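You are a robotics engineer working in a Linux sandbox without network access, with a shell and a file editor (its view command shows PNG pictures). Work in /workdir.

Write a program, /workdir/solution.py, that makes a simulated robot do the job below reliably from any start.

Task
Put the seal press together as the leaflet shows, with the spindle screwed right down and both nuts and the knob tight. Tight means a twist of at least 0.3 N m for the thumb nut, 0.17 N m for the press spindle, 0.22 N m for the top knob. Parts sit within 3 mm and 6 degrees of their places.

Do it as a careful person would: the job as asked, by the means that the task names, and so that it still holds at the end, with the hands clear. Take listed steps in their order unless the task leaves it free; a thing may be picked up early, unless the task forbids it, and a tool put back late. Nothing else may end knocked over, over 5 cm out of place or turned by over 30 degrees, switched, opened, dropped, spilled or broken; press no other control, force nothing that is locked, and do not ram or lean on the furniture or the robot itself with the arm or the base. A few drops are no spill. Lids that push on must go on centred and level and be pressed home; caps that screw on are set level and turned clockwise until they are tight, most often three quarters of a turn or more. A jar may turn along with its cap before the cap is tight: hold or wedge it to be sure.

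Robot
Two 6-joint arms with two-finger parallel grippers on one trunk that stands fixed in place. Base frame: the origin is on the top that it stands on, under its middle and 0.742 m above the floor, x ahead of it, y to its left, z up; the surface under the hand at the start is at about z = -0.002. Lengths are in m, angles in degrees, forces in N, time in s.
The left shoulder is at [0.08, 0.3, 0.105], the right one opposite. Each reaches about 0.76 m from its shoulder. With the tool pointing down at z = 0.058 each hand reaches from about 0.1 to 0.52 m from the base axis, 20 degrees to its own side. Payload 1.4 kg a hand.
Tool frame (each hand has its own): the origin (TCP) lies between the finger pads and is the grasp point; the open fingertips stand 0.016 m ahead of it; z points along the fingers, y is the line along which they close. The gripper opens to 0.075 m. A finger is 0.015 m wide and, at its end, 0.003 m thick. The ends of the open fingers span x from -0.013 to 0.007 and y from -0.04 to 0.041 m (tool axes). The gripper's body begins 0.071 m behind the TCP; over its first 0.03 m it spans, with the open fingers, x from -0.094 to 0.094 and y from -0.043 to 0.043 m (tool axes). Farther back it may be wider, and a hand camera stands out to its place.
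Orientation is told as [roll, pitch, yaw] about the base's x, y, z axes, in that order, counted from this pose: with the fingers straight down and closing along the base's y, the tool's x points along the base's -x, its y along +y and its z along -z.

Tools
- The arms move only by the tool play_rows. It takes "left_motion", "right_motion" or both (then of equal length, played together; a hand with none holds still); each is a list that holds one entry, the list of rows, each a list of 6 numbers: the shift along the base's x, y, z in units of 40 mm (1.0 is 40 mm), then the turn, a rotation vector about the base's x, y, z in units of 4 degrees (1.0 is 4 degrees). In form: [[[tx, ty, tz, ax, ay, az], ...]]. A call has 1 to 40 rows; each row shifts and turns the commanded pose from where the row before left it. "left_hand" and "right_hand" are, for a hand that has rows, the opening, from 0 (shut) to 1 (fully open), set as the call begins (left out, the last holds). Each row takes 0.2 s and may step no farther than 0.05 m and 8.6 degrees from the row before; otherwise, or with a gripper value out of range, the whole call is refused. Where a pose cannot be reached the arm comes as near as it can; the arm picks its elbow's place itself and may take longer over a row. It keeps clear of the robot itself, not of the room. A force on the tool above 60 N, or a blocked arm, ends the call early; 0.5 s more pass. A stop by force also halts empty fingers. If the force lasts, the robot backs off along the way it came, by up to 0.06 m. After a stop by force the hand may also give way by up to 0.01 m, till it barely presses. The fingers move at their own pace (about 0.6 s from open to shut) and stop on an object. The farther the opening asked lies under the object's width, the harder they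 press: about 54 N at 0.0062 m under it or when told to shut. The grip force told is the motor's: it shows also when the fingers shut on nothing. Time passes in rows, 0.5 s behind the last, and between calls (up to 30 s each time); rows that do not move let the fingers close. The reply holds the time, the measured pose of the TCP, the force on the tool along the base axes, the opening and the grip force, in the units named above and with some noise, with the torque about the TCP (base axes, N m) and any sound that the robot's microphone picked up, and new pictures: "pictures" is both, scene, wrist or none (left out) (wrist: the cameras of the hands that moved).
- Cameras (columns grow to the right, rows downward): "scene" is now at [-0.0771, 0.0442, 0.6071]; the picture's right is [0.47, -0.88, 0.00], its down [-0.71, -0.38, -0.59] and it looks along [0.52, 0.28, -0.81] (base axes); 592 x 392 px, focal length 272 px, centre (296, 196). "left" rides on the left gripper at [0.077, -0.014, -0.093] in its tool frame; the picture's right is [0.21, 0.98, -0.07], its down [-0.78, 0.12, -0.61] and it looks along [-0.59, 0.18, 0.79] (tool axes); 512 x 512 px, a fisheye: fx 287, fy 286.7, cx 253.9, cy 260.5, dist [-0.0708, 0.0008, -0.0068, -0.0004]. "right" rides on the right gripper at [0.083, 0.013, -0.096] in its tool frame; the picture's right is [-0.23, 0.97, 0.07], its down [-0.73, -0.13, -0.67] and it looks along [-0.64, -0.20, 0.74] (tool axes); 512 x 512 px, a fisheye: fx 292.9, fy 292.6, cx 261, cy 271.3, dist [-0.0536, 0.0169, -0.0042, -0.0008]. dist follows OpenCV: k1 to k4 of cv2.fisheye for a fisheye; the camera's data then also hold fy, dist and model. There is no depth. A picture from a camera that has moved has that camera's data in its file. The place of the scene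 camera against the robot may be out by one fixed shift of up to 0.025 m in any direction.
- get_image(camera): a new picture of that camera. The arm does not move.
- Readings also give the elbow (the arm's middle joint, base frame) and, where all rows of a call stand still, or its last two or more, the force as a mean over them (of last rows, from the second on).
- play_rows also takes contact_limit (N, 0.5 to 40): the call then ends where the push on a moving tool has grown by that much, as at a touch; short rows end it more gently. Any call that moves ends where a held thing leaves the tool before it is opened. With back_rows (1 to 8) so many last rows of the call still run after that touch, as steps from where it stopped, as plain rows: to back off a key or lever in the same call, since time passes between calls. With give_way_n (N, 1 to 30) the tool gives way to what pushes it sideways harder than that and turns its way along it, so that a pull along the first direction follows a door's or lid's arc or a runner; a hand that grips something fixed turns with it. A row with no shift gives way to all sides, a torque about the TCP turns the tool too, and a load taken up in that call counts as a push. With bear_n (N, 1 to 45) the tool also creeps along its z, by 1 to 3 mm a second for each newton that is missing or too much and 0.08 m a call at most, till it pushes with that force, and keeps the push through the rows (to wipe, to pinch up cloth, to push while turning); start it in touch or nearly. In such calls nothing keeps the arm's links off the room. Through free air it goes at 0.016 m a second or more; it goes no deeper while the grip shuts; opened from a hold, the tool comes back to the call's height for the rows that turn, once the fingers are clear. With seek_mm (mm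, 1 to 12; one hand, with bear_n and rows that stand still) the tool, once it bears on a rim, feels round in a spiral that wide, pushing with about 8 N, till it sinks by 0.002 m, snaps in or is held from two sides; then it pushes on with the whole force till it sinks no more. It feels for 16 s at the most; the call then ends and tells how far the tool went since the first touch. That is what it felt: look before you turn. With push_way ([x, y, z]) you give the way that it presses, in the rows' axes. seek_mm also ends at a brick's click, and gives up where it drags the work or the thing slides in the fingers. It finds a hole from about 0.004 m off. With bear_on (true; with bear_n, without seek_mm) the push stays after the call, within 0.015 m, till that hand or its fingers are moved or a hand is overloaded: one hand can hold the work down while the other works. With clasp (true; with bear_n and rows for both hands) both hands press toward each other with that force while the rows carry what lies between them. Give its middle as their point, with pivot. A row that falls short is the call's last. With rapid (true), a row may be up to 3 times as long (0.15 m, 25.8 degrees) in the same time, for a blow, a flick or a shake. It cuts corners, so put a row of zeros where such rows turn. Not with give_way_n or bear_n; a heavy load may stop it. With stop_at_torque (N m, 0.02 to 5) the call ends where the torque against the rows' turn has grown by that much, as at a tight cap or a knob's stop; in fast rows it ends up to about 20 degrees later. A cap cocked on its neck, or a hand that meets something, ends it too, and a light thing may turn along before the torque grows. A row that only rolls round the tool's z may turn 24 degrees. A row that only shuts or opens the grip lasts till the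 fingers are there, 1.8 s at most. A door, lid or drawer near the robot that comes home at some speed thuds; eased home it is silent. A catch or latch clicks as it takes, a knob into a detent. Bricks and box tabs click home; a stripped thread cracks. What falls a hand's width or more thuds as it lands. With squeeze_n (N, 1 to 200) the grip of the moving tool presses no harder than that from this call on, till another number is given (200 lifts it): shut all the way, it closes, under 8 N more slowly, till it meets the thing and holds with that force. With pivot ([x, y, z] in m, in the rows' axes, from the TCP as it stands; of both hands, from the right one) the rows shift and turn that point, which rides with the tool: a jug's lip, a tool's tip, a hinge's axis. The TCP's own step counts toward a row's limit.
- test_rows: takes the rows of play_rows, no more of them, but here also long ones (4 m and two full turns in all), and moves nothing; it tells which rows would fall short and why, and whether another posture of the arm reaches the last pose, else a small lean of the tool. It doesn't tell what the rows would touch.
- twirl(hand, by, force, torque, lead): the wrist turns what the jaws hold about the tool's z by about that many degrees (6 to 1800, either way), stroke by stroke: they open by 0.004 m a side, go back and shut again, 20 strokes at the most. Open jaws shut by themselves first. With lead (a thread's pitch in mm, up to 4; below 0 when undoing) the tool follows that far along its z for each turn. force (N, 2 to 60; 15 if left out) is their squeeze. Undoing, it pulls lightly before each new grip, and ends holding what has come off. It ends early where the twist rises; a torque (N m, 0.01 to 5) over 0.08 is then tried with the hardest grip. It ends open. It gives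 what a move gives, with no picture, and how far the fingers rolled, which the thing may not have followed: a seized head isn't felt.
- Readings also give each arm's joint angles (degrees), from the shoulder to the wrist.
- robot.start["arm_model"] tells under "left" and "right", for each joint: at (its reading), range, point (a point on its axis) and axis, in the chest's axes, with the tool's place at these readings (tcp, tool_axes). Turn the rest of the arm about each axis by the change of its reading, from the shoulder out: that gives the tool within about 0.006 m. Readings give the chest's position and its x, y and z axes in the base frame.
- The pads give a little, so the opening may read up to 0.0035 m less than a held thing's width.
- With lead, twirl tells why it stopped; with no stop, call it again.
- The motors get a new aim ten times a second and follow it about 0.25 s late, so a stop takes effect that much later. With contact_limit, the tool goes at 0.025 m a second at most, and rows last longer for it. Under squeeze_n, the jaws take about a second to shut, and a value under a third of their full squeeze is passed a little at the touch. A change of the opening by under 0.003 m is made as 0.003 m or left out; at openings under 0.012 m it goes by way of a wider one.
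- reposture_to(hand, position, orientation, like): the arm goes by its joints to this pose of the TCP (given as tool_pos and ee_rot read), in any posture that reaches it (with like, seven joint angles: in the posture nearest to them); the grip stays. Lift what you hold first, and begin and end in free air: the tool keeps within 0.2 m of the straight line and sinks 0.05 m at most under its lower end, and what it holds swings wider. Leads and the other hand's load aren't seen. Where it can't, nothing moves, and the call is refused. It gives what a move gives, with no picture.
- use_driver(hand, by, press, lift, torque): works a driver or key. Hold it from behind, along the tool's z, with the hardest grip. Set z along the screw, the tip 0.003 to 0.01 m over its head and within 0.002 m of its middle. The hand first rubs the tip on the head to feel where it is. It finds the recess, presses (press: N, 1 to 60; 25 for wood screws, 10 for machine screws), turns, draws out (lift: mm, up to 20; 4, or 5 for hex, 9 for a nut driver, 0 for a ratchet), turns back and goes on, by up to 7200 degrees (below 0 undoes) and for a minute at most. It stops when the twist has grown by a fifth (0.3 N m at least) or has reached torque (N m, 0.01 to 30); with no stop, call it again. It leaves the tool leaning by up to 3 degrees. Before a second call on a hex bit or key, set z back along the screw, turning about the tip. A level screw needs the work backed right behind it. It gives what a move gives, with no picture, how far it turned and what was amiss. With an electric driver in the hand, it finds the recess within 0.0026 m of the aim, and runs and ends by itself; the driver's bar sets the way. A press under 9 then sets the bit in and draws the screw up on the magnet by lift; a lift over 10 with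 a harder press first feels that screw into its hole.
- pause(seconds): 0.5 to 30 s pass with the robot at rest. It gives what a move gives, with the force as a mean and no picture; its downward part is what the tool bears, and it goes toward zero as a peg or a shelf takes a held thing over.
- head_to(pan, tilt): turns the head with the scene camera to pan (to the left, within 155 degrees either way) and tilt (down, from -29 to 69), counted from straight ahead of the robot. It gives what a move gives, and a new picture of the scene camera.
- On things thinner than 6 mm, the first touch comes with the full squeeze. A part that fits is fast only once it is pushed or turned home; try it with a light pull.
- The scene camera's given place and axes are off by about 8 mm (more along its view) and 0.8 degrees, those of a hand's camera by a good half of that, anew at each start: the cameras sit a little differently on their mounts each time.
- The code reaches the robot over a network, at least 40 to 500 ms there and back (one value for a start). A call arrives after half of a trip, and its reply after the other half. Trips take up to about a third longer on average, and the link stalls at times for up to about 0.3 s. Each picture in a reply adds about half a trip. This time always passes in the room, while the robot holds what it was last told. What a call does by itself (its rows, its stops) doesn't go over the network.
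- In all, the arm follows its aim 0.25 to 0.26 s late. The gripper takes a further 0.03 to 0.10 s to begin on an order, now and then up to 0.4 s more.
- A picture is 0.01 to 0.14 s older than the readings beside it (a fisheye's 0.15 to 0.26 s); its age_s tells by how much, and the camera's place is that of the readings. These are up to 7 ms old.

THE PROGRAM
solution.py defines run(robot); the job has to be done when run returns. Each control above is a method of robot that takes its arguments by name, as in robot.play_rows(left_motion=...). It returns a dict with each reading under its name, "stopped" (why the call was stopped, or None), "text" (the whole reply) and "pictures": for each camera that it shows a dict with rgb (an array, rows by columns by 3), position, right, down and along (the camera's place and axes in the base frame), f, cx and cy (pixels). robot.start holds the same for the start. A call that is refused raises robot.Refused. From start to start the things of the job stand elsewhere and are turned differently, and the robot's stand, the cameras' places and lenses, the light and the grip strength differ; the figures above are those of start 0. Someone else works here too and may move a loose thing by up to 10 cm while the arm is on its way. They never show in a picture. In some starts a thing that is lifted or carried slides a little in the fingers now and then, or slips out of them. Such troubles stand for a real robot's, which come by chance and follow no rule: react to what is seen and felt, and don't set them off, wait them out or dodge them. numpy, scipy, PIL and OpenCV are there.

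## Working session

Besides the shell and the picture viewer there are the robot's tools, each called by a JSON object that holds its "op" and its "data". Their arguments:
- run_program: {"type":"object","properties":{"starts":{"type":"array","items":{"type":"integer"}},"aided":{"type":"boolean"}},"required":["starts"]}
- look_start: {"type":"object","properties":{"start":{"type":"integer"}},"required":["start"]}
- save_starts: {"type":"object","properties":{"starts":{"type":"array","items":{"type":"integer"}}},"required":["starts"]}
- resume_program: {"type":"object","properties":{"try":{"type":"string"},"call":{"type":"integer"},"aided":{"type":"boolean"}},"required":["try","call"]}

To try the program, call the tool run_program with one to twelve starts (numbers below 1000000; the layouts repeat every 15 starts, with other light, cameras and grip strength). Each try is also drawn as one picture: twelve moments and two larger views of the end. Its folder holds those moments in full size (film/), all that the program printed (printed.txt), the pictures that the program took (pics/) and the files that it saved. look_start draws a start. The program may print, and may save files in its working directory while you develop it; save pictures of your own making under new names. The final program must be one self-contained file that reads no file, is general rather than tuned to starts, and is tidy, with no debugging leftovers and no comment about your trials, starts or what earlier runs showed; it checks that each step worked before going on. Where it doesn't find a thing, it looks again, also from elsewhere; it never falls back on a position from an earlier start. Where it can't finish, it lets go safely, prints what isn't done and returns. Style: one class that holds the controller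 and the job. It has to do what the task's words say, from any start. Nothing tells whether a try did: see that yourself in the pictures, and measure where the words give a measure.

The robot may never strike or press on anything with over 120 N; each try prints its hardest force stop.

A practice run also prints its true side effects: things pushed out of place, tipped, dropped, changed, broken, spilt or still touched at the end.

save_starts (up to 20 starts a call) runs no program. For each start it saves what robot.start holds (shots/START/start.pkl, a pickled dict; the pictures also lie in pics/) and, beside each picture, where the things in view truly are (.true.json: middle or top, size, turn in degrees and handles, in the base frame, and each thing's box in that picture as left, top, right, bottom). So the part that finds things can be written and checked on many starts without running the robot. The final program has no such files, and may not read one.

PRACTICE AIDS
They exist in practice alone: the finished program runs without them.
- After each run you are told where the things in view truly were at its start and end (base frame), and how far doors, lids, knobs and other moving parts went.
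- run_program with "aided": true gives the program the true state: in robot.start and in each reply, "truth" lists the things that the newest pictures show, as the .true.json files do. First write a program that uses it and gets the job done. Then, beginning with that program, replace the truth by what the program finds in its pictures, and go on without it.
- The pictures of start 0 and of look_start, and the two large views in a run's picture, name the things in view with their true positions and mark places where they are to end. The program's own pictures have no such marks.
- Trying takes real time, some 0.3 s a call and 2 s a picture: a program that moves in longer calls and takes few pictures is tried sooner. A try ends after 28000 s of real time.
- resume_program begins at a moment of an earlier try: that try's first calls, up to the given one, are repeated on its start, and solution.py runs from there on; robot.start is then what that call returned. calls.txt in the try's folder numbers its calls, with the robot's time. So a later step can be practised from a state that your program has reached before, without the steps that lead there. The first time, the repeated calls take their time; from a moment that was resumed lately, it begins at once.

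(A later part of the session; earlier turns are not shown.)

```bash
cd /workdir && cat src/10_geometry.py src/20_shapes.py src/30_fit.py src/35_detect.py
```

```text
"""Puts the seal press together: counter die, sleeves, die plate, bridge, nuts, spindle, fly arm, knob.

Every thing is a few convex solids whose outline is fitted to the pictures. All fits feed one
least-squares estimate of the arms' errors, the cameras' mounts, the size of the kit and the places of
the things. The arms are soft, so touch is read from how far the hand stays behind its aim.
"""
from contextlib import suppress
from itertools import product
from types import SimpleNamespace as Record

import cv2
import numpy as np
from scipy.spatial import ConvexHull
from scipy.spatial.transform import Rotation

MM = 1e-3
DEG = np.pi / 180
HANDS = ("left", "right")
X, Y, Z = np.eye(3)


# ---------------------------------------------------------------- poses and cameras

def pose(rotation=np.eye(3), position=(0, 0, 0)):
    """Homogeneous transforms; like the other helpers here it also takes stacks."""
    rotation, position = np.asarray(rotation, float), np.asarray(position, float)
    result = np.zeros(np.broadcast_shapes(rotation.shape[:-2], position.shape[:-1]) + (4, 4))
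    result[..., :3, :3], result[..., :3, 3], result[..., 3, 3] = rotation, position, 1
    return result


def shift(x=0, y=0, z=0):
    return pose(position=np.stack(np.broadcast_arrays(x, y, z), -1))


def turn(axis, angle=1.0):
    vectors = np.asarray(angle, float)[..., None] * axis
    return pose(Rotation.from_rotvec(vectors.reshape(-1, 3)).as_matrix().reshape(vectors.shape + (3,)))


def inverse(frame):
    back = np.swapaxes(frame[..., :3, :3], -1, -2)
    return pose(back, -(back @ frame[..., :3, 3:])[..., 0])


def carry(frame, points):
    """Points given in a frame, in the axes in which that frame is given."""
    origin = frame[:3, 3] if frame.ndim == 2 else frame[..., None, :3, 3]
    return np.asarray(points, float) @ np.swapaxes(frame[..., :3, :3], -1, -2) + origin


def nudge(frame, step):
    return frame @ pose(position=step[..., :3]) @ turn(step[..., 3:])


def gap(first, second):
    """The step, in the first frame's axes, that nudges it onto the second."""
    change = inverse(first) @ second
    return np.concatenate([change[..., :3, 3], Rotation.from_matrix(change[..., :3, :3]).as_rotvec()], -1)


def norm(vectors):
    return np.sqrt((np.asarray(vectors) ** 2).sum(-1))


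def unit(vectors):
    return vectors / (norm(vectors)[..., None] + 1e-15)


def heading(vector):
    return np.arctan2(vector[..., 1], vector[..., 0])


def wrap(angle, period=2 * np.pi):
    return (angle + period / 2) % period - period / 2


def rescaled(frame, factor):
    return pose(frame[..., :3, :3], frame[..., :3, 3] * factor)


DOWN = turn(Y, np.pi)


def lens_gain(picture, angle):
    return np.polyval([*picture["dist"][::-1], 1], np.minimum(angle ** 2, 1.7))


def project(picture, points):
    """Pixels of points that are given in the camera's axes."""
    if picture.get("model") == "fisheye":
        radius = norm(points[..., :2]) + 1e-12
        angle = np.arctan2(radius, points[..., 2])
        gain = angle * lens_gain(picture, angle) / radius
    else:
        gain = 1 / np.maximum(points[..., 2], 0.02)
    focus = np.array([picture["f"], picture.get("fy", picture["f"])])
    return points[..., :2] * gain[..., None] * focus + [picture["cx"] - 0.5, picture["cy"] - 0.5]


def sight_lines(picture, pixels):
    """The ways, in the camera's axes, in which pixels look."""
    focus = np.array([picture["f"], picture.get("fy", picture["f"])])
    flat = (np.asarray(pixels, float) - [picture["cx"] - 0.5, picture["cy"] - 0.5]) / focus
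    angle = np.arctan(norm(flat))
    if picture.get("model") == "fisheye":
        for _ in range(8):
            angle = norm(flat) / lens_gain(picture, angle)
    return np.concatenate([unit(flat) * np.sin(angle)[..., None], np.cos(angle)[..., None]], -1)


def told_camera(picture):
    axes = np.array([picture["right"], picture["down"], picture["along"]]).T
    return pose(Rotation.from_matrix(axes).as_matrix(), picture["position"])


def told_tool(reply, hand):
    spin = Rotation.from_euler("xyz", reply[hand + "_ee_rot"], degrees=True)
    return pose(spin.as_matrix(), reply[hand + "_tool_pos"]) @ DOWN


def sample(image, pixels):
    pixels = np.asarray(pixels, np.float32)
    return cv2.remap(image, pixels[..., 0], pixels[..., 1], cv2.INTER_LINEAR, borderMode=cv2.BORDER_REPLICATE)


# ---------------------------------------------------------------- shapes (in mm, for a kit of size 1)

def solid(paint, corners, spacing=2.2):
    """A convex solid with its faces' planes and with points strung along its edges."""
    corners = np.asarray(corners, float) * MM
    hull = ConvexHull(corners, qhull_options="Qt C-1e-9")
    planes, face = np.unique(hull.equations.round(7), axis=0, return_inverse=True)
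    face = face.ravel()
    marks = []
    for (index, triangle), side in product(enumerate(hull.simplices), range(3)):
        faces = face[index], face[hull.neighbors[index, side]]
        if faces[0] < faces[1]:
            start, end = corners[np.delete(triangle, side)]
            count = int(norm(end - start) / (spacing * MM)) + 1
            run = (end - start) / count
            marks += [[*(start + run * (step + 0.5)), *run, *faces] for step in range(count)]
    marks = np.array(marks)
    middle = corners.mean(0)
    return Record(paint=paint, corners=corners, middle=middle, radius=norm(corners - middle).max(), planes=planes,
                  points=marks[:, :3], runs=marks[:, 3:6], faces=marks[:, 6:].astype(int))


def lathe(paint, profile, x=0, y=0, sides=24):
    angles = np.arange(sides) * 2 * np.pi / sides
    gain = 3 / (2 + np.cos(np.pi / sides))
    return solid(paint, [[x + gain * r * np.cos(a), y + gain * r * np.sin(a), z] for r, z in profile for a in angles])


def disc(paint, radius, z, x=0, y=0, sides=24):
    return lathe(paint, [(radius, z - 0.05), (radius, z + 0.05)], x, y, sides)


def box(paint, length, width, low, high, x=0, y=0, spacing=2.2):
    return solid(paint, list(product((x - length / 2, x + length / 2), (y - width / 2, y + width / 2), (low, high))),
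                 spacing)


def moved(shape, frame, size=1.0):
    grown = frame @ np.diag([size, size, size, 1])
    result = []
    for part in shape:
        normals = part.planes[:, :3] @ frame[:3, :3].T
        result.append(Record(paint=part.paint, corners=carry(grown, part.corners), middle=carry(grown, part.middle),
                             planes=np.c_[normals, size * part.planes[:, 3] - normals @ frame[:3, 3]],
                             radius=size * part.radius, points=carry(grown, part.points),
                             runs=part.runs @ grown[:3, :3].T, faces=part.faces))
    return result


def finger(side):
    cuts = [[(x, side * y, z) for x in (6.5, back) for y in (inner, outer)] for z, back, inner, outer in
            ((13.6, -5.5, -0.17, 2.87), (-12.3, -28.2, 0.54, 7.5), (-55.3, -68.6, 4, 25.4), (-66, -68.6, 4, 25.4))]
    return [solid("finger", cuts[0] + cuts[1]), solid("finger", cuts[1] + cuts[2] + cuts[3])]


POSTS = (-62, 62)
BALL = [(15 * np.sin(a), 12 - 14.9 * np.cos(a)) for a in (np.arange(8) + 0.5) * np.pi / 8]
FINGERS = {side: finger(side) for side in (-1, 1)}
SHAPES = {
    "base": [box("green", 219.8, 89.6, 0.7, 14.7), disc("steel", 27.9, 21.9, sides=36), disc("green", 20.7, 22, sides=36),
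             *(disc("steel", 5.4, 19.2, x, y, 12) for x in (-98.1, 98.1) for y in (-32.1, 32.1)),
             *(lathe("steel", [(6.9, 22), (6.9, 83.7), (5.9, 84.7)], x, sides=16) for x in POSTS),
             *(lathe("steel", [(3.9, 84.7), (3.9, 108.1), (3.1, 108.9)], x, sides=16) for x in POSTS)],
    "die": [lathe("copper", [(19.5, 0), (20, 1), (20, 17.2), (19.2, 18)], sides=32)],
    "sleeve": [lathe("red", [(12.5, 0), (12.5, 34)]), disc("hole", 7.5, 34)],
    "plate": [box("polish", 156, 41.6, 14.2, 28.3), lathe("black", [(10.9, 28.3), (10.9, 34)]),
              lathe("brass", [(19.8, 0), (19.8, 14.2)]), *(disc("hole", 7.8, 28.3, x) for x in POSTS)],
    "bridge": [box("green", 156, 35.7, 0, 18.1), lathe("brass", [(14.9, 18.1), (14.9, 22.3)]), disc("hole", 8.6, 22.3),
               *(disc("hole", 4.8, 18.1, x, sides=12) for x in POSTS)],
    "nut": [lathe("brass", [(13.5, 5.3), (14.2, 6), (14.2, 15.3), (13.5, 16)], sides=32), lathe("brass", [(8, 0), (8, 5.3)]),
            disc("hole", 4.2, 0, sides=12)],
    "spindle": [lathe("steel", [(15.1, 29.8), (15.8, 30.5), (15.8, 49.2), (15.1, 49.9)], sides=32),
                lathe("steel", [(7.3, 0), (7.3, 29.8)], sides=16), box("square", 11.3, 11.3, 49.9, 58.4),
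                lathe("square", [(3.8, 58.4), (3.8, 66.2), (3.2, 66.8)], sides=16)],
    "fly arm": [box("black", 146, 15.8, 0, 9.8), box("black", 25.9, 25.9, 0, 9.9),
                *(lathe("brass", BALL, x, sides=18) for x in (-82, 82))],
    "knob": [lathe("black", [(11, 9), (14.4, 12), (14.4, 23), (13.4, 24.6), (6, 28)]), lathe("black", [(9.9, 0), (9.9, 9)])],
    "block": [box("wood", 60, 60, 0, 35.4)],
}
ROUND = ("die", "sleeve", "nut", "knob", "spindle")



# ---------------------------------------------------------------- fitting outlines

def cast(shape, eye, ways):
    """How far each ray goes, and which solid it meets first (-1 for none)."""
    depth, which = np.full(len(ways), np.inf), np.full(len(ways), -1)
    for index, part in enumerate(shape):
        towards = part.middle - eye
        near = np.flatnonzero(towards @ towards - (ways @ towards) ** 2 < part.radius ** 2)
        if len(near):
            slope = ways[near] @ part.planes[:, :3].T + 1e-12
            reach = -(part.planes[:, :3] @ eye + part.planes[:, 3]) / slope
            enter = np.where(slope < 0, reach, 0).max(1)
            hit = (enter < np.where(slope > 0, reach, np.inf).min(1)) & (enter < depth[near])
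            depth[near[hit]], which[near[hit]] = enter[hit], index
    return depth, which


def outline(shape, eye, around=()):
    """Visible points where the paint changes, with the outline's run and outward way there."""
    rims = []
    for index, part in enumerate(shape):
        front = (part.planes[:, :3] @ eye + part.planes[:, 3] > 0)[part.faces]
        rim = front[:, 0] != front[:, 1]
        rims.append((part.points[rim], part.runs[rim], np.full(rim.sum(), index)))
    points, runs, owner = map(np.concatenate, zip(*rims))
    outward = unit(np.cross(runs, points - eye))
    outward *= np.sign(((points - np.array([part.middle for part in shape])[owner]) * outward).sum(1))[:, None]
    sights = np.vstack([points + 0.4 * MM * outward, points - 0.2 * MM * outward]) - eye
    depth, which = (values.reshape(2, -1) for values in cast([*shape, *around], eye, unit(sights)))
    paints = np.array([part.paint for part in [*shape, *around]] + [""])
    seen = (depth[0] > norm(points - eye) - 1.2 * MM) & (paints[which[0]] != paints[owner]) & (which[1] == owner)
    return points[seen], runs[seen], outward[seen], owner[seen]


def unshaded(colours, ground):
    """Stresses what a shadow on that ground can't explain."""
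    ground = unit(ground)
    return 2.2 * colours - 1.4 * ground * (colours * ground).sum(-1, keepdims=True)


def find_edges(picture, marks, frame, reach, free):
    """For each point of an outline, the likeliest edge in the picture within reach (pixels)."""
    points, runs, outward, owner = marks
    if len(points) < 6:
        return None
    pixels, ahead, beside = project(picture, carry(frame, [points, points + runs / 10, points + 0.1 * MM * outward]))
    along = unit(ahead - pixels)
    across = along[:, ::-1] * [1, -1]
    gain = ((beside - pixels) * across).sum(1) / (0.1 * MM)
    length = np.minimum(10 * norm(ahead - pixels), 4)
    keep = (sample(free, pixels[None])[0] > 0) & (length > 0.15)
    if keep.sum() < 6:
        return None
    shown = length[keep].sum() / length.sum()
    points, outward, owner, pixels, along, across, gain, length = (
        values[keep] for values in (points, outward, owner, pixels, along, across, gain, length))
    steps = np.arange(-np.ceil(reach) - 1.5, np.ceil(reach) + 1.6, 0.5)
    line = pixels[:, None] + steps[:, None] * across[:, None]
    profile = sum(sample(picture["light"], line + side * along[:, None]) for side in (-1, 0, 1)) / 3
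    behind = np.where(gain[:, None] > 0, profile[:, -4:].mean(1), profile[:, :4].mean(1))[:, None]
    slope = norm(unshaded(profile[:, 2:] - profile[:, :-2], behind))
    tone = unshaded(160 * np.sqrt(profile + 0.01), np.sqrt(behind + 0.01))
    peak = (slope[:, 1:-1] >= slope[:, :-2]) & (slope[:, 1:-1] > slope[:, 2:]) & (sample(free, line)[:, 2:-2] > 0)
    strength = norm(tone[:, 3:-1] - tone[:, 1:-3]) * peak
    steps = steps[2:-2]
    rows, best = np.arange(len(pixels)), (strength ** 0.7 * np.exp(-(steps / reach) ** 2)).argmax(1)
    before, top, after = (slope[rows, best + step] for step in range(3))
    offset = steps[best] + np.clip(0.25 * (before - after) / np.minimum(before - 2 * top + after, -1e-9), -0.25, 0.25)
    return Record(pixels=pixels, owner=owner, length=length, shown=shown, offset=offset,
                  weight=length * np.clip((strength[rows, best] - 3) / 9, 0, 1),
                  slopes=np.c_[outward, np.cross(points, outward)] * gain[:, None])


def fit_outline(picture, marks, start, prior, doubt, reaches, free):
    """Moves an outline onto the picture's edges. Poses are in the camera's axes; doubt is the prior's covariance."""
    belief = np.linalg.inv(doubt)
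    frame, edges = start, None
    for reach in reaches:
        edges = find_edges(picture, marks, frame, reach, free)
        if edges is None:
            return None
        pull = belief @ gap(prior, frame)
        edges.miss = edges.offset
        for width in np.linspace(reach / 2, max(reach / 6, 0.45), 5):
            weight = edges.weight / 3 / (1 + (edges.miss / width) ** 2 / 2) ** 2 / max(width, 1.0) ** 2
            edges.knowledge = edges.slopes.T @ (edges.slopes * weight[:, None])
            step = np.linalg.solve(edges.knowledge + belief, edges.slopes.T @ (weight * edges.offset) - pull)
            edges.miss = edges.offset - edges.slopes @ step
        frame = nudge(frame, step)
    edges.frame = frame
    edges.support = edges.weight * np.exp(-edges.miss ** 2 / 2)
    edges.score = edges.support.sum() / edges.length.sum()
    return edges


def square_vote(picture, frame):
    """A complex number whose angle is four times the turn of the spindle's square against that frame."""
    tone, square, vote = np.sqrt(picture["light"]), SHAPES["spindle"][2], 0
    for spin in np.arange(30) * 3 * DEG:
        turned = frame @ turn(Z, spin)
        eye = inverse(turned)[:3, 3]
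        seen = cast(SHAPES["spindle"], eye, unit(square.points - eye))[0] > norm(square.points - eye) - 0.5 * MM
        pixels, ahead = project(picture, carry(turned, [square.points[seen], (square.points + square.runs)[seen]]))
        along = unit(ahead - pixels)[:, None]
        line = pixels[:, None] + np.arange(-2, 3)[:, None] * along[..., ::-1] * [1, -1]
        before, after = sample(tone, line - along), sample(tone, line + along)
        sharpness = norm(np.diff(before + after, axis=1)).max(1) - norm(after - before).max(1)
        vote += max(sharpness.mean(), 0) ** 2 * np.exp(4j * spin)
    return vote


def blot(mask, picture, shape, frame, rim=3, value=0):
    """Paints a shape, given in the camera's axes, into a mask."""
    for part in shape:
        points = carry(frame, np.vstack([part.corners, part.points[::3]]))
        points = points[points[:, 2] > 0.005]
        if len(points) > 2:
            hull = cv2.convexHull(project(picture, points).round().astype(np.int32))
            cv2.fillConvexPoly(mask, hull, value)
            if rim:
                cv2.polylines(mask, [hull], True, value, 2 * rim)
    return mask



# ---------------------------------------------------------------- colours

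PAINTS = {  # logarithms of red to green, of green to blue and of brightness to the table's: their means and spreads
    "black": ((0.12, 0.05, -1.8), (0.2, 0.22, 0.75)), "hole": ((0.7, 0.1, -2), (1.5, 0.8, 0.9)),
    "green": ((-0.2, 0.24, -1.8), (0.22, 0.2, 0.7)), "brass": ((0.55, 1.25, -0.8), (0.3, 0.5, 0.75)),
    "copper": ((1.1, 0.7, -1.05), (0.3, 0.4, 0.7)), "red": ((1.6, 0.1, -1.15), (0.45, 0.45, 0.7)),
    "steel": ((0.1, 0.05, -0.5), (0.22, 0.25, 0.9)), "square": ((0.08, 0, -0.35), (0.22, 0.25, 0.9)),
    "polish": ((0.17, 0, 0), (0.3, 0.3, 0.7)), "wood": ((0.5, 0.85, -0.6), (0.22, 0.45, 0.7)),
}


def tints(light, ground):
    """The colours as PAINTS gives them; half of the table's own tint is taken for the camera's cast."""
    light = light / np.sqrt(ground * ground.mean(-1, keepdims=True))
    red, green, blue = np.moveaxis(np.log(light + 0.03 + 0.03 * light.mean(-1, keepdims=True)), -1, 0)
    return np.stack([red - green, green - blue, (red + green + blue) / 3], -1)


def paint_maps(picture, table, span):
    """How much each pixel looks like each paint (and unlike the table within span pixels of it), and like a rim."""
    filled = np.where(table[..., None], picture["rgb"], np.median(picture["rgb"][table > 0], 0).astype(np.uint8))
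    ground = (cv2.medianBlur(filled, 2 * min(int(span), 120) + 1) / np.float32(160)) ** 2.2 + 1e-3
    tint, width = tints(picture["light"], ground), max(int(span / 40), 1) * 2 + 1
    plain = np.exp(-norm((tint - tints(ground, ground)) / np.float32([0.25, 0.3, 0.6])) ** 2)
    rough = np.clip(norm(cv2.morphologyEx(tint, cv2.MORPH_GRADIENT, np.ones((width, width)))) / 0.6 - 0.1, 0.05, 1)
    odd = {"polish": 1 - 0.4 * plain, "steel": rough, "square": rough}
    return {"rim": rough, **{paint: odd.get(paint, 1 - 0.9 * plain) * np.exp(-norm((tint - mean) / spread) ** 2 / 6)
                             for paint, (mean, spread) in zip(PAINTS, np.float32(list(PAINTS.values())))}}


def top_points(shape, reach, count):
    """For each paint and for the rim, some points that show it from above within that reach of the origin."""
    grid = np.stack(np.meshgrid(np.arange(-114, 115, 2), np.arange(-48, 49, 2), 0), -1)[:, :, 0] * MM
    ways = unit(grid.reshape(-1, 3) - 10 * Z)
    depth, which = cast(shape, 10 * Z, ways)
    rim = cv2.erode(np.uint8(which >= 0).reshape(grid.shape[:2]), np.ones((3, 3))).ravel() == 0
    near = np.random.default_rng(0).permutation(np.flatnonzero((which >= 0) & (norm(grid).ravel() < reach)))
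    points, paints = 10 * Z + ways[near] * depth[near, None], np.array([part.paint for part in shape])[which[near]]
    groups = {"rim": rim[near], **{paint: paints == paint for paint in np.unique(paints)}}
    return {paint: points[group][:count] for paint, group in groups.items() if group.any()}


def paint_shares(picture, maps, probes, frames):
    """How well each paint bears out each of these poses (in the camera's axes)."""
    return np.array([sample(maps[paint], project(picture, carry(frames, points))).mean(1) for paint, points in probes.items()])


def leaflet_face(across, up):
    """Points of a leaflet of width 1, from the middle of its front edge."""
    return np.stack([across, 0.36 * up, 0.015 + 0.617 * up], -1)


def find_leaflet(picture, frame):
    """Pose and width of the leaflet, a sheet with print up to its edges that stands behind that frame and faces it."""
    tone = np.log(picture["light"] + 0.02)
    paper = cv2.morphologyEx(tone, cv2.MORPH_CLOSE, np.ones((7, 7)))
    ink = np.float32((paper - tone).mean(2) > 0.15) * picture["free"]
    ink = np.minimum(4 * cv2.GaussianBlur(ink, (0, 0), 4), 1)
    run = np.linspace(-0.47, 0.47, 12)
    rim = np.vstack([np.c_[run, 0 * run + side][:, ::order] for side in (-0.5, 0.5) for order in (1, -1)])
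    marks = leaflet_face(*np.vstack([rim * scale + [0, 0.5] for scale in (0.5, 0.8, 1.15, 0.985, 1.015)]).T)
    random, span = np.random.default_rng(0), np.array([0.3, 0.12, 15 * DEG, 0.07])
    guesses = random.uniform(-1, 1, (10000, 4))
    for spread in 0.15 * 0.8 ** np.arange(12):
        x, y, spin, width = ([0, 0.24, 0, 0.42] + span * guesses.clip(-1, 1)).T
        poses = shift(x, y) @ turn(Z, spin)
        pixels = project(picture, carry(frame @ poses, marks * width[:, None, None]))
        inks, tones = sample(ink, pixels).reshape(-1, 5, len(rim)), sample(paper, pixels).reshape(-1, 5, len(rim), 3)
        edge = np.minimum(norm(tones[:, 3] - tones[:, 4]), 1) ** 0.5 * sample(picture["free"], pixels[:, -len(rim):])
        order = np.argsort(-(inks[:, 0] + inks[:, 1] - inks[:, 2] + 2 * edge).mean(1))[:100]
        guesses = np.vstack([guesses[order], guesses[order.repeat(20)] + spread * random.normal(size=(2000, 4))])
    return poses[order[0]], width[order[0]]
```

```bash
cd /workdir && cat src/40_arm.py src/45_parts.py
```

```text
# ---------------------------------------------------------------- the arms

BONES = (((0, 0, 0), Z), ((0.02, 0, 0), Y), ((0, 0, 0.264), Y), ((-0.06, 0, 0.245), Y), ((0, 0, 0.074), -X), ((0, 0, 0), Z))
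HAND = shift(0.044, 0, 0.1663)
LIMITS = np.array([[-145, -85, 30, -86, -85, -115], [145, 115, 160, 86, 85, 115]]) * DEG
HOME = np.array([0, 24.8, 73, 82.2, 0, 0]) * DEG
PARKING = np.array([30, -35, 115, 84, 0, 0]) * DEG
MASSES = ((1, 1.2, (0, 0, 0.13)), (2, 0.85, (-0.03, 0, 0.12)), (3, 0.8, (0, 0, 0.066)), (5, 0.5, (0, 0, 0.076)))
DEAD_BAND = np.array([0.17, 0.29, 0.16, 0.52, 0.47, 0.58]) * DEG  # how far a joint trails its aim
PLAY = np.array([0.11, 0.05, 0.02, 0.04, 0.04, 0.04]) * DEG  # the share of that which the readings don't show
FULL_OPENING = 0.075
PALM = [box("finger", 100, 92, -100, -65, -44)]
LIMBS = {1: [box("robot", 76, 90, -35, 300, spacing=20)], 2: [box("robot", 76, 80, -35, 280, -60, spacing=20)],
         3: [box("robot", 130, 76, -30, 110, -25, spacing=20)],
         6: [box("robot", 200, 130, -160, -45, 3, spacing=20), box("robot", 66, 110, -45, 16, -26, spacing=20)]}
NECK = [lathe("robot", [(58, -20), (58, 25)], sides=12), lathe("robot", [(36, 0), (36, 110)], sides=12),
        *moved([lathe("robot", [(26, 0), (26, 450)], sides=12)], shift(z=0.08) @ turn(Y, -19 * DEG))]
TABLE = [box("table", 3000, 3000, -200, 0, spacing=500)]


def beads(start, end, count, radius):
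    return np.c_[np.linspace(start, end, count), np.full(count, radius)] * MM


ARM_BEADS = {1: beads((0, 0, 130), (0, 0, 264), 3, 42), 2: beads((-60, 0, 0), (-60, 0, 245), 6, 38),
             3: beads((-55, 0, 70), (0, 0, 70), 2, 42), 5: beads((0, 0, 25), (0, 0, 60), 2, 36)}
HAND_BEADS = np.vstack([*(beads((-82, y, -79), (-8, y, -79), 4, 14) for y in (-32, -11, 11, 32)),
                        beads((15, 0, -100), (60, 0, -100), 3, 12)])
FINGER_BEADS = np.vstack([beads((5, 1.5, 13), (5, 2, -12), 6, 1.5), beads((-4, 1.5, 13), (-26, 2, -12), 7, 1.5),
                          beads((4, 3, 2), (4, 5, -12), 3, 2.5), beads((-12, 3, 2), (-25, 5, -12), 3, 2.5),
                          *(beads((x, y, -20), (far, out, -56), 5, 4) for x, far in ((2, 2), (-14, -31), (-30, -64))
                            for y, out in ((5, 8), (7, 21)))])


def skeleton(joints):
    """The frames of the six links and of the tool, from the arm's foot."""
    frames = [np.eye(4)]
    for (bone, axis), angle in zip(BONES, np.moveaxis(joints, -1, 0)):
        frames.append(frames[-1] @ shift(*bone) @ turn(axis, angle))
    return frames[1:] + [frames[-1] @ HAND]


def fold(radius, height):
    """Shoulder and elbow angles that put the end of the forearm there."""
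    upper, fore = 0.264, np.hypot(0.06, 0.245)
    bend = np.arccos(np.clip((radius ** 2 + height ** 2 - upper ** 2 - fore ** 2) / (2 * upper * fore), -1, 1))
    shoulder = np.arctan2(radius, height) - np.arctan2(fore * np.sin(bend), upper + fore * np.cos(bend))
    return shoulder, bend + np.arctan2(0.06, 0.245)


def solve_joints(tool):
    wrist = (tool @ inverse(HAND))[..., :3, 3]
    swing = heading(wrist)
    axes = turn(Z, -swing) @ tool
    pitch = np.arctan2(axes[..., 0, 2], axes[..., 2, 2]) % (2 * np.pi)
    lean, roll = np.arcsin(np.clip(axes[..., 1, 2], -1, 1)), np.arctan2(axes[..., 1, 0], axes[..., 1, 1])
    shoulder, elbow = fold(norm(wrist[..., :2]) - 0.02 - 0.074 * np.sin(pitch), wrist[..., 2] - 0.074 * np.cos(pitch))
    return np.stack([swing, shoulder, elbow, pitch - shoulder - elbow, lean, roll], -1)


def joint_room(joints):
    return np.minimum(joints - LIMITS[0], LIMITS[1] - joints).min(-1)


def weight_torques(joints):
    frames, torques = skeleton(joints), np.zeros(np.shape(joints))
    for link, mass, centre in MASSES:
        centre = (frames[link] @ shift(*centre))[..., :3, 3]
        for joint in range(1, min(link, 4) + 1):
            lever, axis = centre - frames[joint][..., :3, 3], frames[joint][..., :3, :3] @ BONES[joint][1]
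            torques[..., joint] += 9.81 * mass * (lever[..., 0] * axis[..., 1] - lever[..., 1] * axis[..., 0])
    return torques


def hoist(joints, height, radius):
    """The posture with the end of the forearm at least that high and at most that far out."""
    radius_now, _, height_now = skeleton(joints * [0, 1, 1, 1, 1, 1])[3][:3, 3]
    shoulder, elbow = fold(min(radius_now, radius) - 0.02, max(height_now, height))
    return np.array([joints[0], shoulder, elbow, min(joints[1:4].sum() - shoulder - elbow, 80 * DEG), *joints[4:]])


def spread_rows(corners, stride=1.0):
    """Postures, one for each row, along straight lines of the joints; they begin and end gently."""
    fine = np.vstack([np.linspace(start, end, 12) for start, end in zip(corners, corners[1:])])
    tools = skeleton(fine)[-1]
    steps = gap(tools[:-1], tools[1:])
    effort = np.r_[0, np.cumsum(np.maximum(norm(steps[:, :3]) / 0.046, norm(steps[:, 3:]) / (7.5 * DEG)))]
    count = int(effort[-1] / stride + min(2.4, 1 + 2 * effort[-1]))
    speed = np.minimum(np.minimum(np.arange(count), np.arange(count)[::-1]) * 0.4 + 0.45, 1)
    marks = np.cumsum(speed) / speed.sum() * effort[-1]
    return np.stack([np.interp(marks, effort, column) for column in fine.T], -1)


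def room_between(points, radii, solids, enough=0.04):
    """For each set of beads, its distance from the nearest solid."""
    room = np.full(points.shape[:-1], enough)
    radii = np.broadcast_to(radii, room.shape)
    low, high = points.min((0, 1)) - enough - radii.max(), points.max((0, 1)) + enough + radii.max()
    for part in solids:
        if (part.corners.max(0) > low).all() and (part.corners.min(0) < high).all():
            near = ((points - part.middle) ** 2) @ np.ones(3) < (part.radius + radii + enough) ** 2
            outside = (points[near] @ part.planes[:, :3].T + part.planes[:, 3]).max(1)
            room[near] = np.minimum(room[near], outside - radii[near])
    return room.min(1)


# ---------------------------------------------------------------- the parts (in mm, for a kit of size 1)

def part(grip, width, seat, gates, squeeze=200, pitch=0, twist=0):
    """grip: height at which it is held. seat and gates: height of its foot when it is home, and where it may catch on
    the way there. twist: what counts as tight (N m)."""
    return Record(grip=grip, width=width, seat=seat, gates=gates, squeeze=squeeze, pitch=pitch, twist=twist)


PARTS = {
    "die": part(16, 40, 16, (22,)),
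    "sleeve": part(25, 25, 22, (109, 84), squeeze=20),
    "plate": part(20, 42, 42, (95, 70)),
    "bridge": part(10, 36, 84, (109,)),
    "nut": part(11, 27.2, 102, (109,), pitch=1.25, twist=0.3),
    "spindle": part(41, 31, 76, (106,), pitch=2, twist=0.17),
    "fly arm": part(8.5, 26, 127, (143, 135)),
    "knob": part(17.5, 29, 136, (143,), pitch=1.25, twist=0.22),
}
STEPS = (("die", 0), ("sleeve", -62), ("sleeve", 62), ("plate", 0), ("bridge", 0), ("nut", -62), ("nut", 62),
         ("spindle", 0), ("fly arm", 0), ("knob", 0))
MIDDLES = {"base": 0, "block": 17.5 * MM, **{kind: PARTS[kind].grip * MM for kind in PARTS}}
KIT = ("base", "bridge", "fly arm", "plate", "block", "die", "sleeve", "sleeve", "knob", "nut", "nut", "spindle")
FACES = {"spindle": (0, 90), "sleeve": (0, 90), "knob": (0, 90), "nut": (0, 90, 180)}  # how far it may lie tipped over
FAINT = {"spindle": 0.5, "plate": 0.62}  # the share of the outline that has to show, for things that mirror the table
HOSTS = {"spindle": "bridge", "fly arm": "spindle", "knob": "spindle"}
SEARCH = [(0, 0)] * 2 + [(0.75 * MM * n ** 0.5 * np.cos(2.4 * n), 0.75 * MM * n ** 0.5 * np.sin(2.4 * n)) for n in range(1, 15)]
```

```bash
cd /workdir && cat src/50_core.py
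```

```text
# ---------------------------------------------------------------- the controller and the job

class SealPress:
    """Trouble that a step can't get over is raised as RuntimeError."""

    def __init__(self, robot):
        self.robot, self.reply = robot, robot.start
        self.mean, self.doubt = np.zeros(0), np.zeros((0, 0))
        self.size_slot, self.table_slot = self.unknown([0.05], 1), self.unknown([0.006], -0.003)
        self.head = Record(shift=self.unknown([0.014] * 3), mount=self.unknown([0.008, 0.008, 0.012] + [0.8 * DEG] * 3))
        self.arms = [self.new_arm(hand) for hand in HANDS]
        *self.kit, self.stand_in = (Record(kind=kind, slot=self.unknown(np.zeros(6)), rest=None, found=False, fitted=False)
                                    for kind in (*KIT, None))
        self.base, self.worker = self.kit[0], None
        self.done, self.backdrop, self.furniture = [], [], list(NECK)
        for arm in self.arms:
            x, y = arm.foot[:2] / MM
            self.furniture += [box("robot", 76, 204, -20, 22, x, y, 20), lathe("robot", [(48, 0), (48, 70)], x, y, 12),
                               lathe("robot", [(62, 70), (62, 145)], x, y, 12)]

    # ------------------------------------------------------------ the estimate (an iterated Kalman filter)

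    def unknown(self, spread, value=0):
        slot = slice(len(self.mean), len(self.mean) + len(spread))
        self.mean, self.doubt = np.pad(self.mean, (0, len(spread))), np.pad(self.doubt, (0, len(spread)))
        self.forget(slot, spread)
        self.mean[slot] = value
        return slot

    def forget(self, slot, spread, kept=0.0):
        self.mean[slot] *= kept
        self.doubt[slot] *= kept
        self.doubt[:, slot] *= kept
        self.doubt[slot, slot] += (1 - kept ** 2) * np.diag(np.square(spread))

    def linearise(self, function):
        values = function(self.mean + np.eye(len(self.mean) + 1, len(self.mean), -1) * 1e-6)
        return values[0], (values[1:] - values[0]).T / 1e-6

    def learn(self, miss, noise, gate=np.inf):
        """Takes in that miss(state) is zero within the noise, unless that is too unlikely."""
        before = self.mean
        for _ in range(3):
            value, slopes = self.linearise(miss)
            value = value + slopes @ (before - self.mean)
            expected = slopes @ self.doubt @ slopes.T + noise
            gain = np.linalg.solve(expected, slopes @ self.doubt).T
            self.mean = before - gain @ value
        self.surprise = value @ np.linalg.solve(expected, value)
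        if self.surprise > gate:
            self.mean = before
            return False
        rest = np.eye(len(before)) - gain @ slopes
        self.doubt = rest @ self.doubt @ rest.T + gain @ noise @ gain.T
        return True

    @property
    def size(self):
        return self.mean[self.size_slot][0]

    @property
    def mm(self):
        """One millimetre of the shapes, at the size of this kit."""
        return self.size * MM

    @property
    def things(self):
        """All that has been seen. A thing that isn't found any more counts as lying where it last was."""
        return [thing for thing in self.kit if thing.rest is not None]

    def new_arm(self, hand):
        told = told_tool(self.reply, hand)
        foot = np.array(self.reply["chest position"]) + [*self.reply["arm_model"][hand]["point"][0][:2], 0]
        joints = solve_joints(shift(*-foot) @ told)
        arm = Record(hand=hand, foot=foot, joints=joints, aim=joints, side=np.zeros(6), held=None, width=FULL_OPENING,
                     lens=inverse(told) @ told_camera(self.reply["pictures"][hand]), trained=False,
                     parking=PARKING * [np.sign(foot[1]), 1, 1, 1, 1, 1],
                     offset=self.unknown(np.array([0.7, 1, 1, 5, 1.5, 1.5]) * DEG), shift=self.unknown([0.03] * 3),
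                     give=self.unknown(np.array([0, 0.08, 0.15, 0.5, 1, 0]) * DEG, np.array([0, 0.07, 0.2, 0.7, 1.5, 0]) * DEG),
                     play=self.unknown([0.07 * DEG] * 6), drift=self.unknown([0.12 * DEG] * 6),
                     mount=self.unknown([0.004] * 3 + [0.45 * DEG] * 3))
        home = skeleton(HOME)[-1][:3, 3] + foot
        self.learn(lambda state: self.tool(arm, HOME, state)[..., :3, 3] - home, np.eye(3) * 0.005 ** 2)
        return arm

    def joint_errors(self, arm, joints, state):
        return (state[..., arm.offset] + state[..., arm.drift] + state[..., arm.give] * weight_torques(joints)
                - state[..., arm.play] * arm.side)

    def links(self, arm, joints, state):
        foot = pose(position=arm.foot + state[..., arm.shift])
        return [foot @ frame for frame in skeleton(joints + self.joint_errors(arm, joints, state))]

    def tool(self, arm, joints=None, state=None):
        """Where the tool truly is when the joints read so."""
        return self.links(arm, arm.joints if joints is None else joints, self.mean if state is None else state)[-1]

    def posture(self, arm, tool):
        """What the joints have to read for the tool truly to be there."""
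        joints = solve_joints(shift(*-arm.foot - self.mean[arm.shift]) @ tool)
        return joints - self.joint_errors(arm, joints - self.mean[arm.offset], self.mean)

    def camera(self, picture, state=None):
        state, arm = self.mean if state is None else state, picture["arm"]
        if arm is None:
            return pose(position=state[..., self.head.shift]) @ nudge(told_camera(picture), state[..., self.head.mount])
        return nudge(self.tool(arm, picture["joints"], state) @ arm.lens, state[..., arm.mount])

    def support(self, thing, state):
        """The frame that a thing moves with: a hand's, the base's or the table's."""
        for arm in self.arms:
            if arm.held is thing:
                return self.tool(arm, state=state)
        return self.place(self.base, state) if thing.fitted else shift(z=state[..., self.table_slot][..., 0])

    def place(self, thing, state=None):
        state = self.mean if state is None else state
        return self.support(thing, state) @ nudge(thing.rest, state[..., thing.slot])

    def expect(self, thing, place, spread):
        """From now on the thing is thought to be there, give or take spread (mm and degrees, in its support's axes)."""
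        thing.rest = inverse(self.support(thing, self.mean)) @ place
        self.forget(thing.slot, np.zeros(6))
        back, pivot = thing.rest[:3, :3].T, Z * MIDDLES[thing.kind]
        steps = np.block([[back, np.cross(pivot, back.T).T], [0 * back, back]]) * spread * ([MM] * 3 + [DEG] * 3)
        self.doubt[thing.slot, thing.slot] = steps @ steps.T

    def middle(self, thing):
        return carry(self.place(thing), Z * MIDDLES[thing.kind] * self.size)

    def solids(self, things):
        return [part for thing in things for part in moved(SHAPES[thing.kind], self.place(thing), self.size)]

    def leaflet_and_wall(self):
        return self.backdrop and moved(self.backdrop, self.place(self.base))

    # ------------------------------------------------------------ looking

    def fingers(self, arm):
        return [part for side, shape in FINGERS.items() for part in moved(shape, shift(y=side * arm.width / 2))]

    def limbs(self, arm, joints):
        frames = self.links(arm, joints, self.mean)
        return [part for link, shape in LIMBS.items() for part in moved(shape, frames[link])]

    def develop(self, shot, arm=None):
        """A picture with its linear light and the mask of what the lens and the hand leave free."""
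        light = cv2.GaussianBlur((shot["rgb"].astype(np.float32) / 160) ** 2.2, (0, 0), 0.7)
        picture = dict(shot, arm=arm, light=light, joints=arm and arm.joints)
        picture["lit"] = np.pad(np.ones(np.subtract(light.shape[:2], 6), np.uint8), 3)
        if arm:
            rim = turn(Z, np.arange(90) * 4 * DEG) @ turn(Y, 63 * DEG)
            picture["lit"] &= cv2.fillConvexPoly(0 * picture["lit"], project(picture, rim[:, :3, 2]).astype(np.int32), 1)
        picture["free"] = picture["lit"].copy()
        for other in self.arms:
            shape = moved(self.fingers(arm) + PALM, self.tool(arm)) if other is arm else self.limbs(other, other.joints)
            blot(picture["free"], picture, shape, inverse(self.camera(picture)))
        return picture

    def look(self, arm):
        self.follow(arm, [arm.aim], pictures="wrist")
        return self.develop(self.reply["pictures"][arm.hand], arm)

    def sight_fingers(self, picture):
        """Learns how the camera sits on the hand."""
        arm = picture["arm"]

        def view(state):
            return inverse(nudge(arm.lens, state[..., arm.mount]))
        fit = self.match(picture, self.fingers(arm), view, picture["lit"])
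        if fit and fit.score > 0.55:
            self.learn(lambda state: gap(fit.frame, view(state)), self.fit_noise(fit, 0.004) * 3, 40)

    def match(self, picture, shape, view, free, around=()):
        """The best fit of a shape near where view(state) expects it in the camera's axes."""
        prior = view(self.mean)
        slopes = self.linearise(lambda state: gap(prior, view(state)))[1]
        doubt = slopes @ self.doubt @ slopes.T + np.diag(np.square([0.3 * MM] * 3 + [0.15 * DEG] * 3))
        marks = outline(shape, inverse(prior)[:3, 3], around)
        edges = find_edges(picture, marks, prior, 2, free)
        if edges is None:
            return None
        blur = np.sqrt(np.percentile(((edges.slopes @ doubt) * edges.slopes).sum(1), 80))
        steps = np.random.default_rng(0).multivariate_normal(np.zeros(6), 2 * doubt, int(np.clip(blur ** 2, 4, 60)))
        steps[0] = 0
        reaches = (8, 5, 3) if blur > 4 else (4, 3)
        fits = [fit_outline(picture, marks, nudge(prior, step), prior, 4 * doubt, reaches, free) for step in steps]
        best = max(filter(None, fits), key=lambda fit: fit.support.sum() * fit.score, default=None)
        if best is None:
            return None
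        marks = outline(shape, inverse(best.frame)[:3, 3], around)
        return fit_outline(picture, marks, best.frame, prior, 9 * doubt, (3, 2, 2), free)

    @staticmethod
    def fit_noise(fit, size_error):
        sight = inverse(fit.frame)[:3, 3] * size_error
        noise = 2 * np.linalg.inv(fit.knowledge + np.eye(6)) + np.diag(np.square([0.1 * MM] * 3 + [0.05 * DEG] * 3))
        noise[:3, :3] += np.outer(sight, sight)
        return noise

    def view_of(self, thing, picture):
        """For a state, the pose in the camera's axes that a thing of size 1 would need to look like this one."""
        return lambda state: rescaled(inverse(self.camera(picture, state)) @ self.place(thing, state), 1 / state[..., self.size_slot])

    def take_in(self, thing, picture, fit):
        view, noise = self.view_of(thing, picture), self.fit_noise(fit, 0.008 if thing.kind in ROUND else 0.002)
        return self.learn(lambda state: gap(fit.frame, view(state)), noise, 40)

    def sight(self, thing, picture):
        """Looks for a thing where it is expected and learns from it. Tells whether it is there, or None if it is hidden."""
        others = self.solids(other for other in self.kit if other.found and other is not thing) + self.leaflet_and_wall()
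        around = moved(others, rescaled(inverse(self.place(thing)), 1 / self.size), 1 / self.size)
        fit = self.match(picture, SHAPES[thing.kind], self.view_of(thing, picture), picture["free"], around)
        if fit is None or fit.length.sum() < (40 if picture["arm"] else 20):
            return None
        return bool(fit.score > 0.75 * FAINT.get(thing.kind, 0.7)) and self.take_in(thing, picture, fit)

    def sight_all(self, picture, reach=0.3):
        """Sights what lies near the camera. A loose thing that isn't at its place no longer counts as found."""
        eye, held = self.camera(picture)[:3, 3], picture["arm"] and picture["arm"].held
        for thing in self.things:
            if thing.found and thing is not held and norm(self.middle(thing) - eye) < reach + 0.15 * (thing is self.base):
                thing.found = self.sight(thing, picture) is not False or thing.fitted or thing is self.base

    # ------------------------------------------------------------ moving

    def call(self, name, **arguments):
        try:
            self.reply = getattr(self.robot, name)(**arguments)
        except self.robot.Refused as refusal:
            raise RuntimeError(f"the robot refused a call ({refusal})") from refusal
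        for arm in self.arms:
            joints = solve_joints(shift(*-arm.foot) @ told_tool(self.reply, arm.hand)) - PLAY * arm.side
            if norm(joints - arm.joints) > 0.1 * DEG:
                self.forget(arm.drift, [0.12 * DEG] * 6, 0.85 * np.exp(-norm(joints - arm.joints)))
            arm.joints, arm.width = joints, self.reply[arm.hand + "_grip_width"]

    def follow(self, arm, path, opening=None, **options):
        """Plays one row for each posture. A joint that turns back is sent across its dead band at once."""
        aims = [arm.aim + DEAD_BAND * arm.side]
        for joints in path:
            arm.side = np.clip(arm.side + (joints - arm.aim) / (0.04 * DEG), -1, 1)
            arm.aim = joints
            aims.append(joints + DEAD_BAND * arm.side)
        tools = skeleton(np.array(aims))[-1]
        turns = Rotation.from_matrix((tools[1:] @ inverse(tools[:-1]))[:, :3, :3]).as_rotvec()
        rows = []
        for row in np.c_[np.diff(tools[:, :3, 3], axis=0) / 0.04, turns / (4 * DEG)]:
            count = int(max(norm(row[:3]) / 1.24, norm(row[3:]) / 2.14) / (3 if options.get("rapid") else 1)) + 1
            rows += [(row / count).tolist()] * count
        if opening is not None:
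            options[arm.hand + "_hand"] = float(np.clip(opening / FULL_OPENING, 0, 1))
        for first in range(0, len(rows), 40):
            self.call("play_rows", **{arm.hand + "_motion": [rows[first:first + 40]]}, **options)
            if self.reply["stopped"]:
                arm.aim = arm.joints
                return False
        return True

    def line(self, arm, goal, stride=0.3):
        """Postures along the straight way from the present aim to a pose of the tool."""
        start = self.tool(arm, arm.aim)
        corners = self.posture(arm, nudge(start, np.linspace(0, 1, 7)[1:, None] * gap(start, goal)))
        return spread_rows([arm.aim, *np.clip(corners, *LIMITS)], stride)

    def slide(self, arm, goal, stride=0.3, **options):
        return self.follow(arm, self.line(arm, goal, stride), **options)

    def rise(self, arm, height, stride=0.3):
        self.slide(arm, shift(z=height) @ self.tool(arm), stride)
        arm.aim = arm.joints

    def grip(self, arm, opening, squeeze=200):
        self.follow(arm, [arm.aim], opening, squeeze_n=squeeze)

    def body(self, arm, path, width):
        """Beads that cover the arm at each posture, and their radii."""
        frames = self.links(arm, np.asarray(path), self.mean)
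        finger_beads = FINGER_BEADS + [0, width / 2, 0, 0]
        lens = nudge(arm.lens, self.mean[arm.mount]) @ shift(z=-0.008)
        groups = {**ARM_BEADS, 6: np.vstack([HAND_BEADS, finger_beads, finger_beads * [1, -1, 1, 1], [*lens[:3, 3], 0.019]])}
        return (np.concatenate([carry(frames[link], group[:, :3]) for link, group in groups.items()], 1),
                np.concatenate([group[:, 3] for group in groups.values()]))

    def obstacles(self, arm, *spared):
        """The solids that an arm has to keep off while the other is parked; the table is the last."""
        things = (thing for thing in self.things if not any(thing is free for free in (arm.held, *spared)))
        other = self.other(arm)
        return [*self.furniture, *self.leaflet_and_wall(), *self.limbs(other, other.parking), *self.solids(things),
                *moved(TABLE, shift(z=self.mean[self.table_slot][0]))]

    def other(self, arm):
        return self.arms[arm is self.arms[0]]

    def clearance(self, arm, path, obstacles, width=None):
        points, radii = self.body(arm, path, arm.width if width is None else width)
        if arm.held:
            load = np.vstack([part.points[::9] for part in self.solids([arm.held])])
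            load = carry(self.tool(arm, np.asarray(path)) @ inverse(self.tool(arm)), load)
            points, radii = np.concatenate([points, load], 1), np.pad(radii, (0, load.shape[1]))
        return room_between(points, radii, obstacles)

    def travel(self, arm, goal, opening=None):
        """Goes to a posture by the shortest of some ways that keeps well clear of everything."""
        if goal is not arm.parking:
            self.park(self.other(arm))
        start, obstacles, width = arm.aim, self.obstacles(arm), max(arm.width, opening or 0)
        routes = [[start, goal]]
        for height, radius in product((0.24, 0.3, 0.36, 0.42), (0.5, 0.36, 0.27, 0.18)):
            first, second = hoist(start, height, radius), hoist(goal, height, radius)
            routes += [[start, *stops, goal] for stops in ([first], [second], [first, second])
                       if joint_room(np.array(stops)).min() > -DEG]
        best, best_spare = None, -np.inf
        for route in sorted(routes, key=lambda route: norm(np.diff(route, axis=0)[:, :4]).sum()):
            path = np.vstack([start, spread_rows(route, 0.35)])
            room = self.clearance(arm, path, obstacles, width)
            along = np.arange(len(path)) * 0.002
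            wanted = np.minimum(0.025, np.minimum(0.7 * room[0] + along, 0.7 * room[-1] + along[::-1]))
            spare = (room - wanted)[1:].min()
            if spare > best_spare:
                best, best_spare = route, spare
            if spare >= 0:
                break
        if best_spare < -0.02:
            raise RuntimeError("no clear way for the arm")
        arrived = self.follow(arm, spread_rows(best), opening)
        arm.aim = arm.joints
        if not arrived or np.abs(arm.joints - goal).max() > 6 * DEG:
            raise RuntimeError(f"the {arm.hand} arm did not arrive ({self.reply['stopped']})")

    def park(self, arm):
        if np.abs(arm.joints - arm.parking).max() > 6 * DEG:
            self.travel(arm, arm.parking)

    def settle(self, arm, goal, way=-Z):
        """Goes to a pose nearby so that every joint ends ready to move on along way, without slack."""
        joints, onward = self.posture(arm, np.array([goal, shift(*0.01 * way) @ goal]))
        side = np.where(np.abs(onward - joints) > 0.1 * DEG, np.sign(onward - joints), np.where(arm.side < 0, -1, 1))
        back = joints - side * 1.5 * DEAD_BAND
        self.follow(arm, np.clip([*spread_rows([arm.aim, back], 0.4), back, (back + joints) / 2, joints], *LIMITS))
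        arm.aim = arm.joints
```

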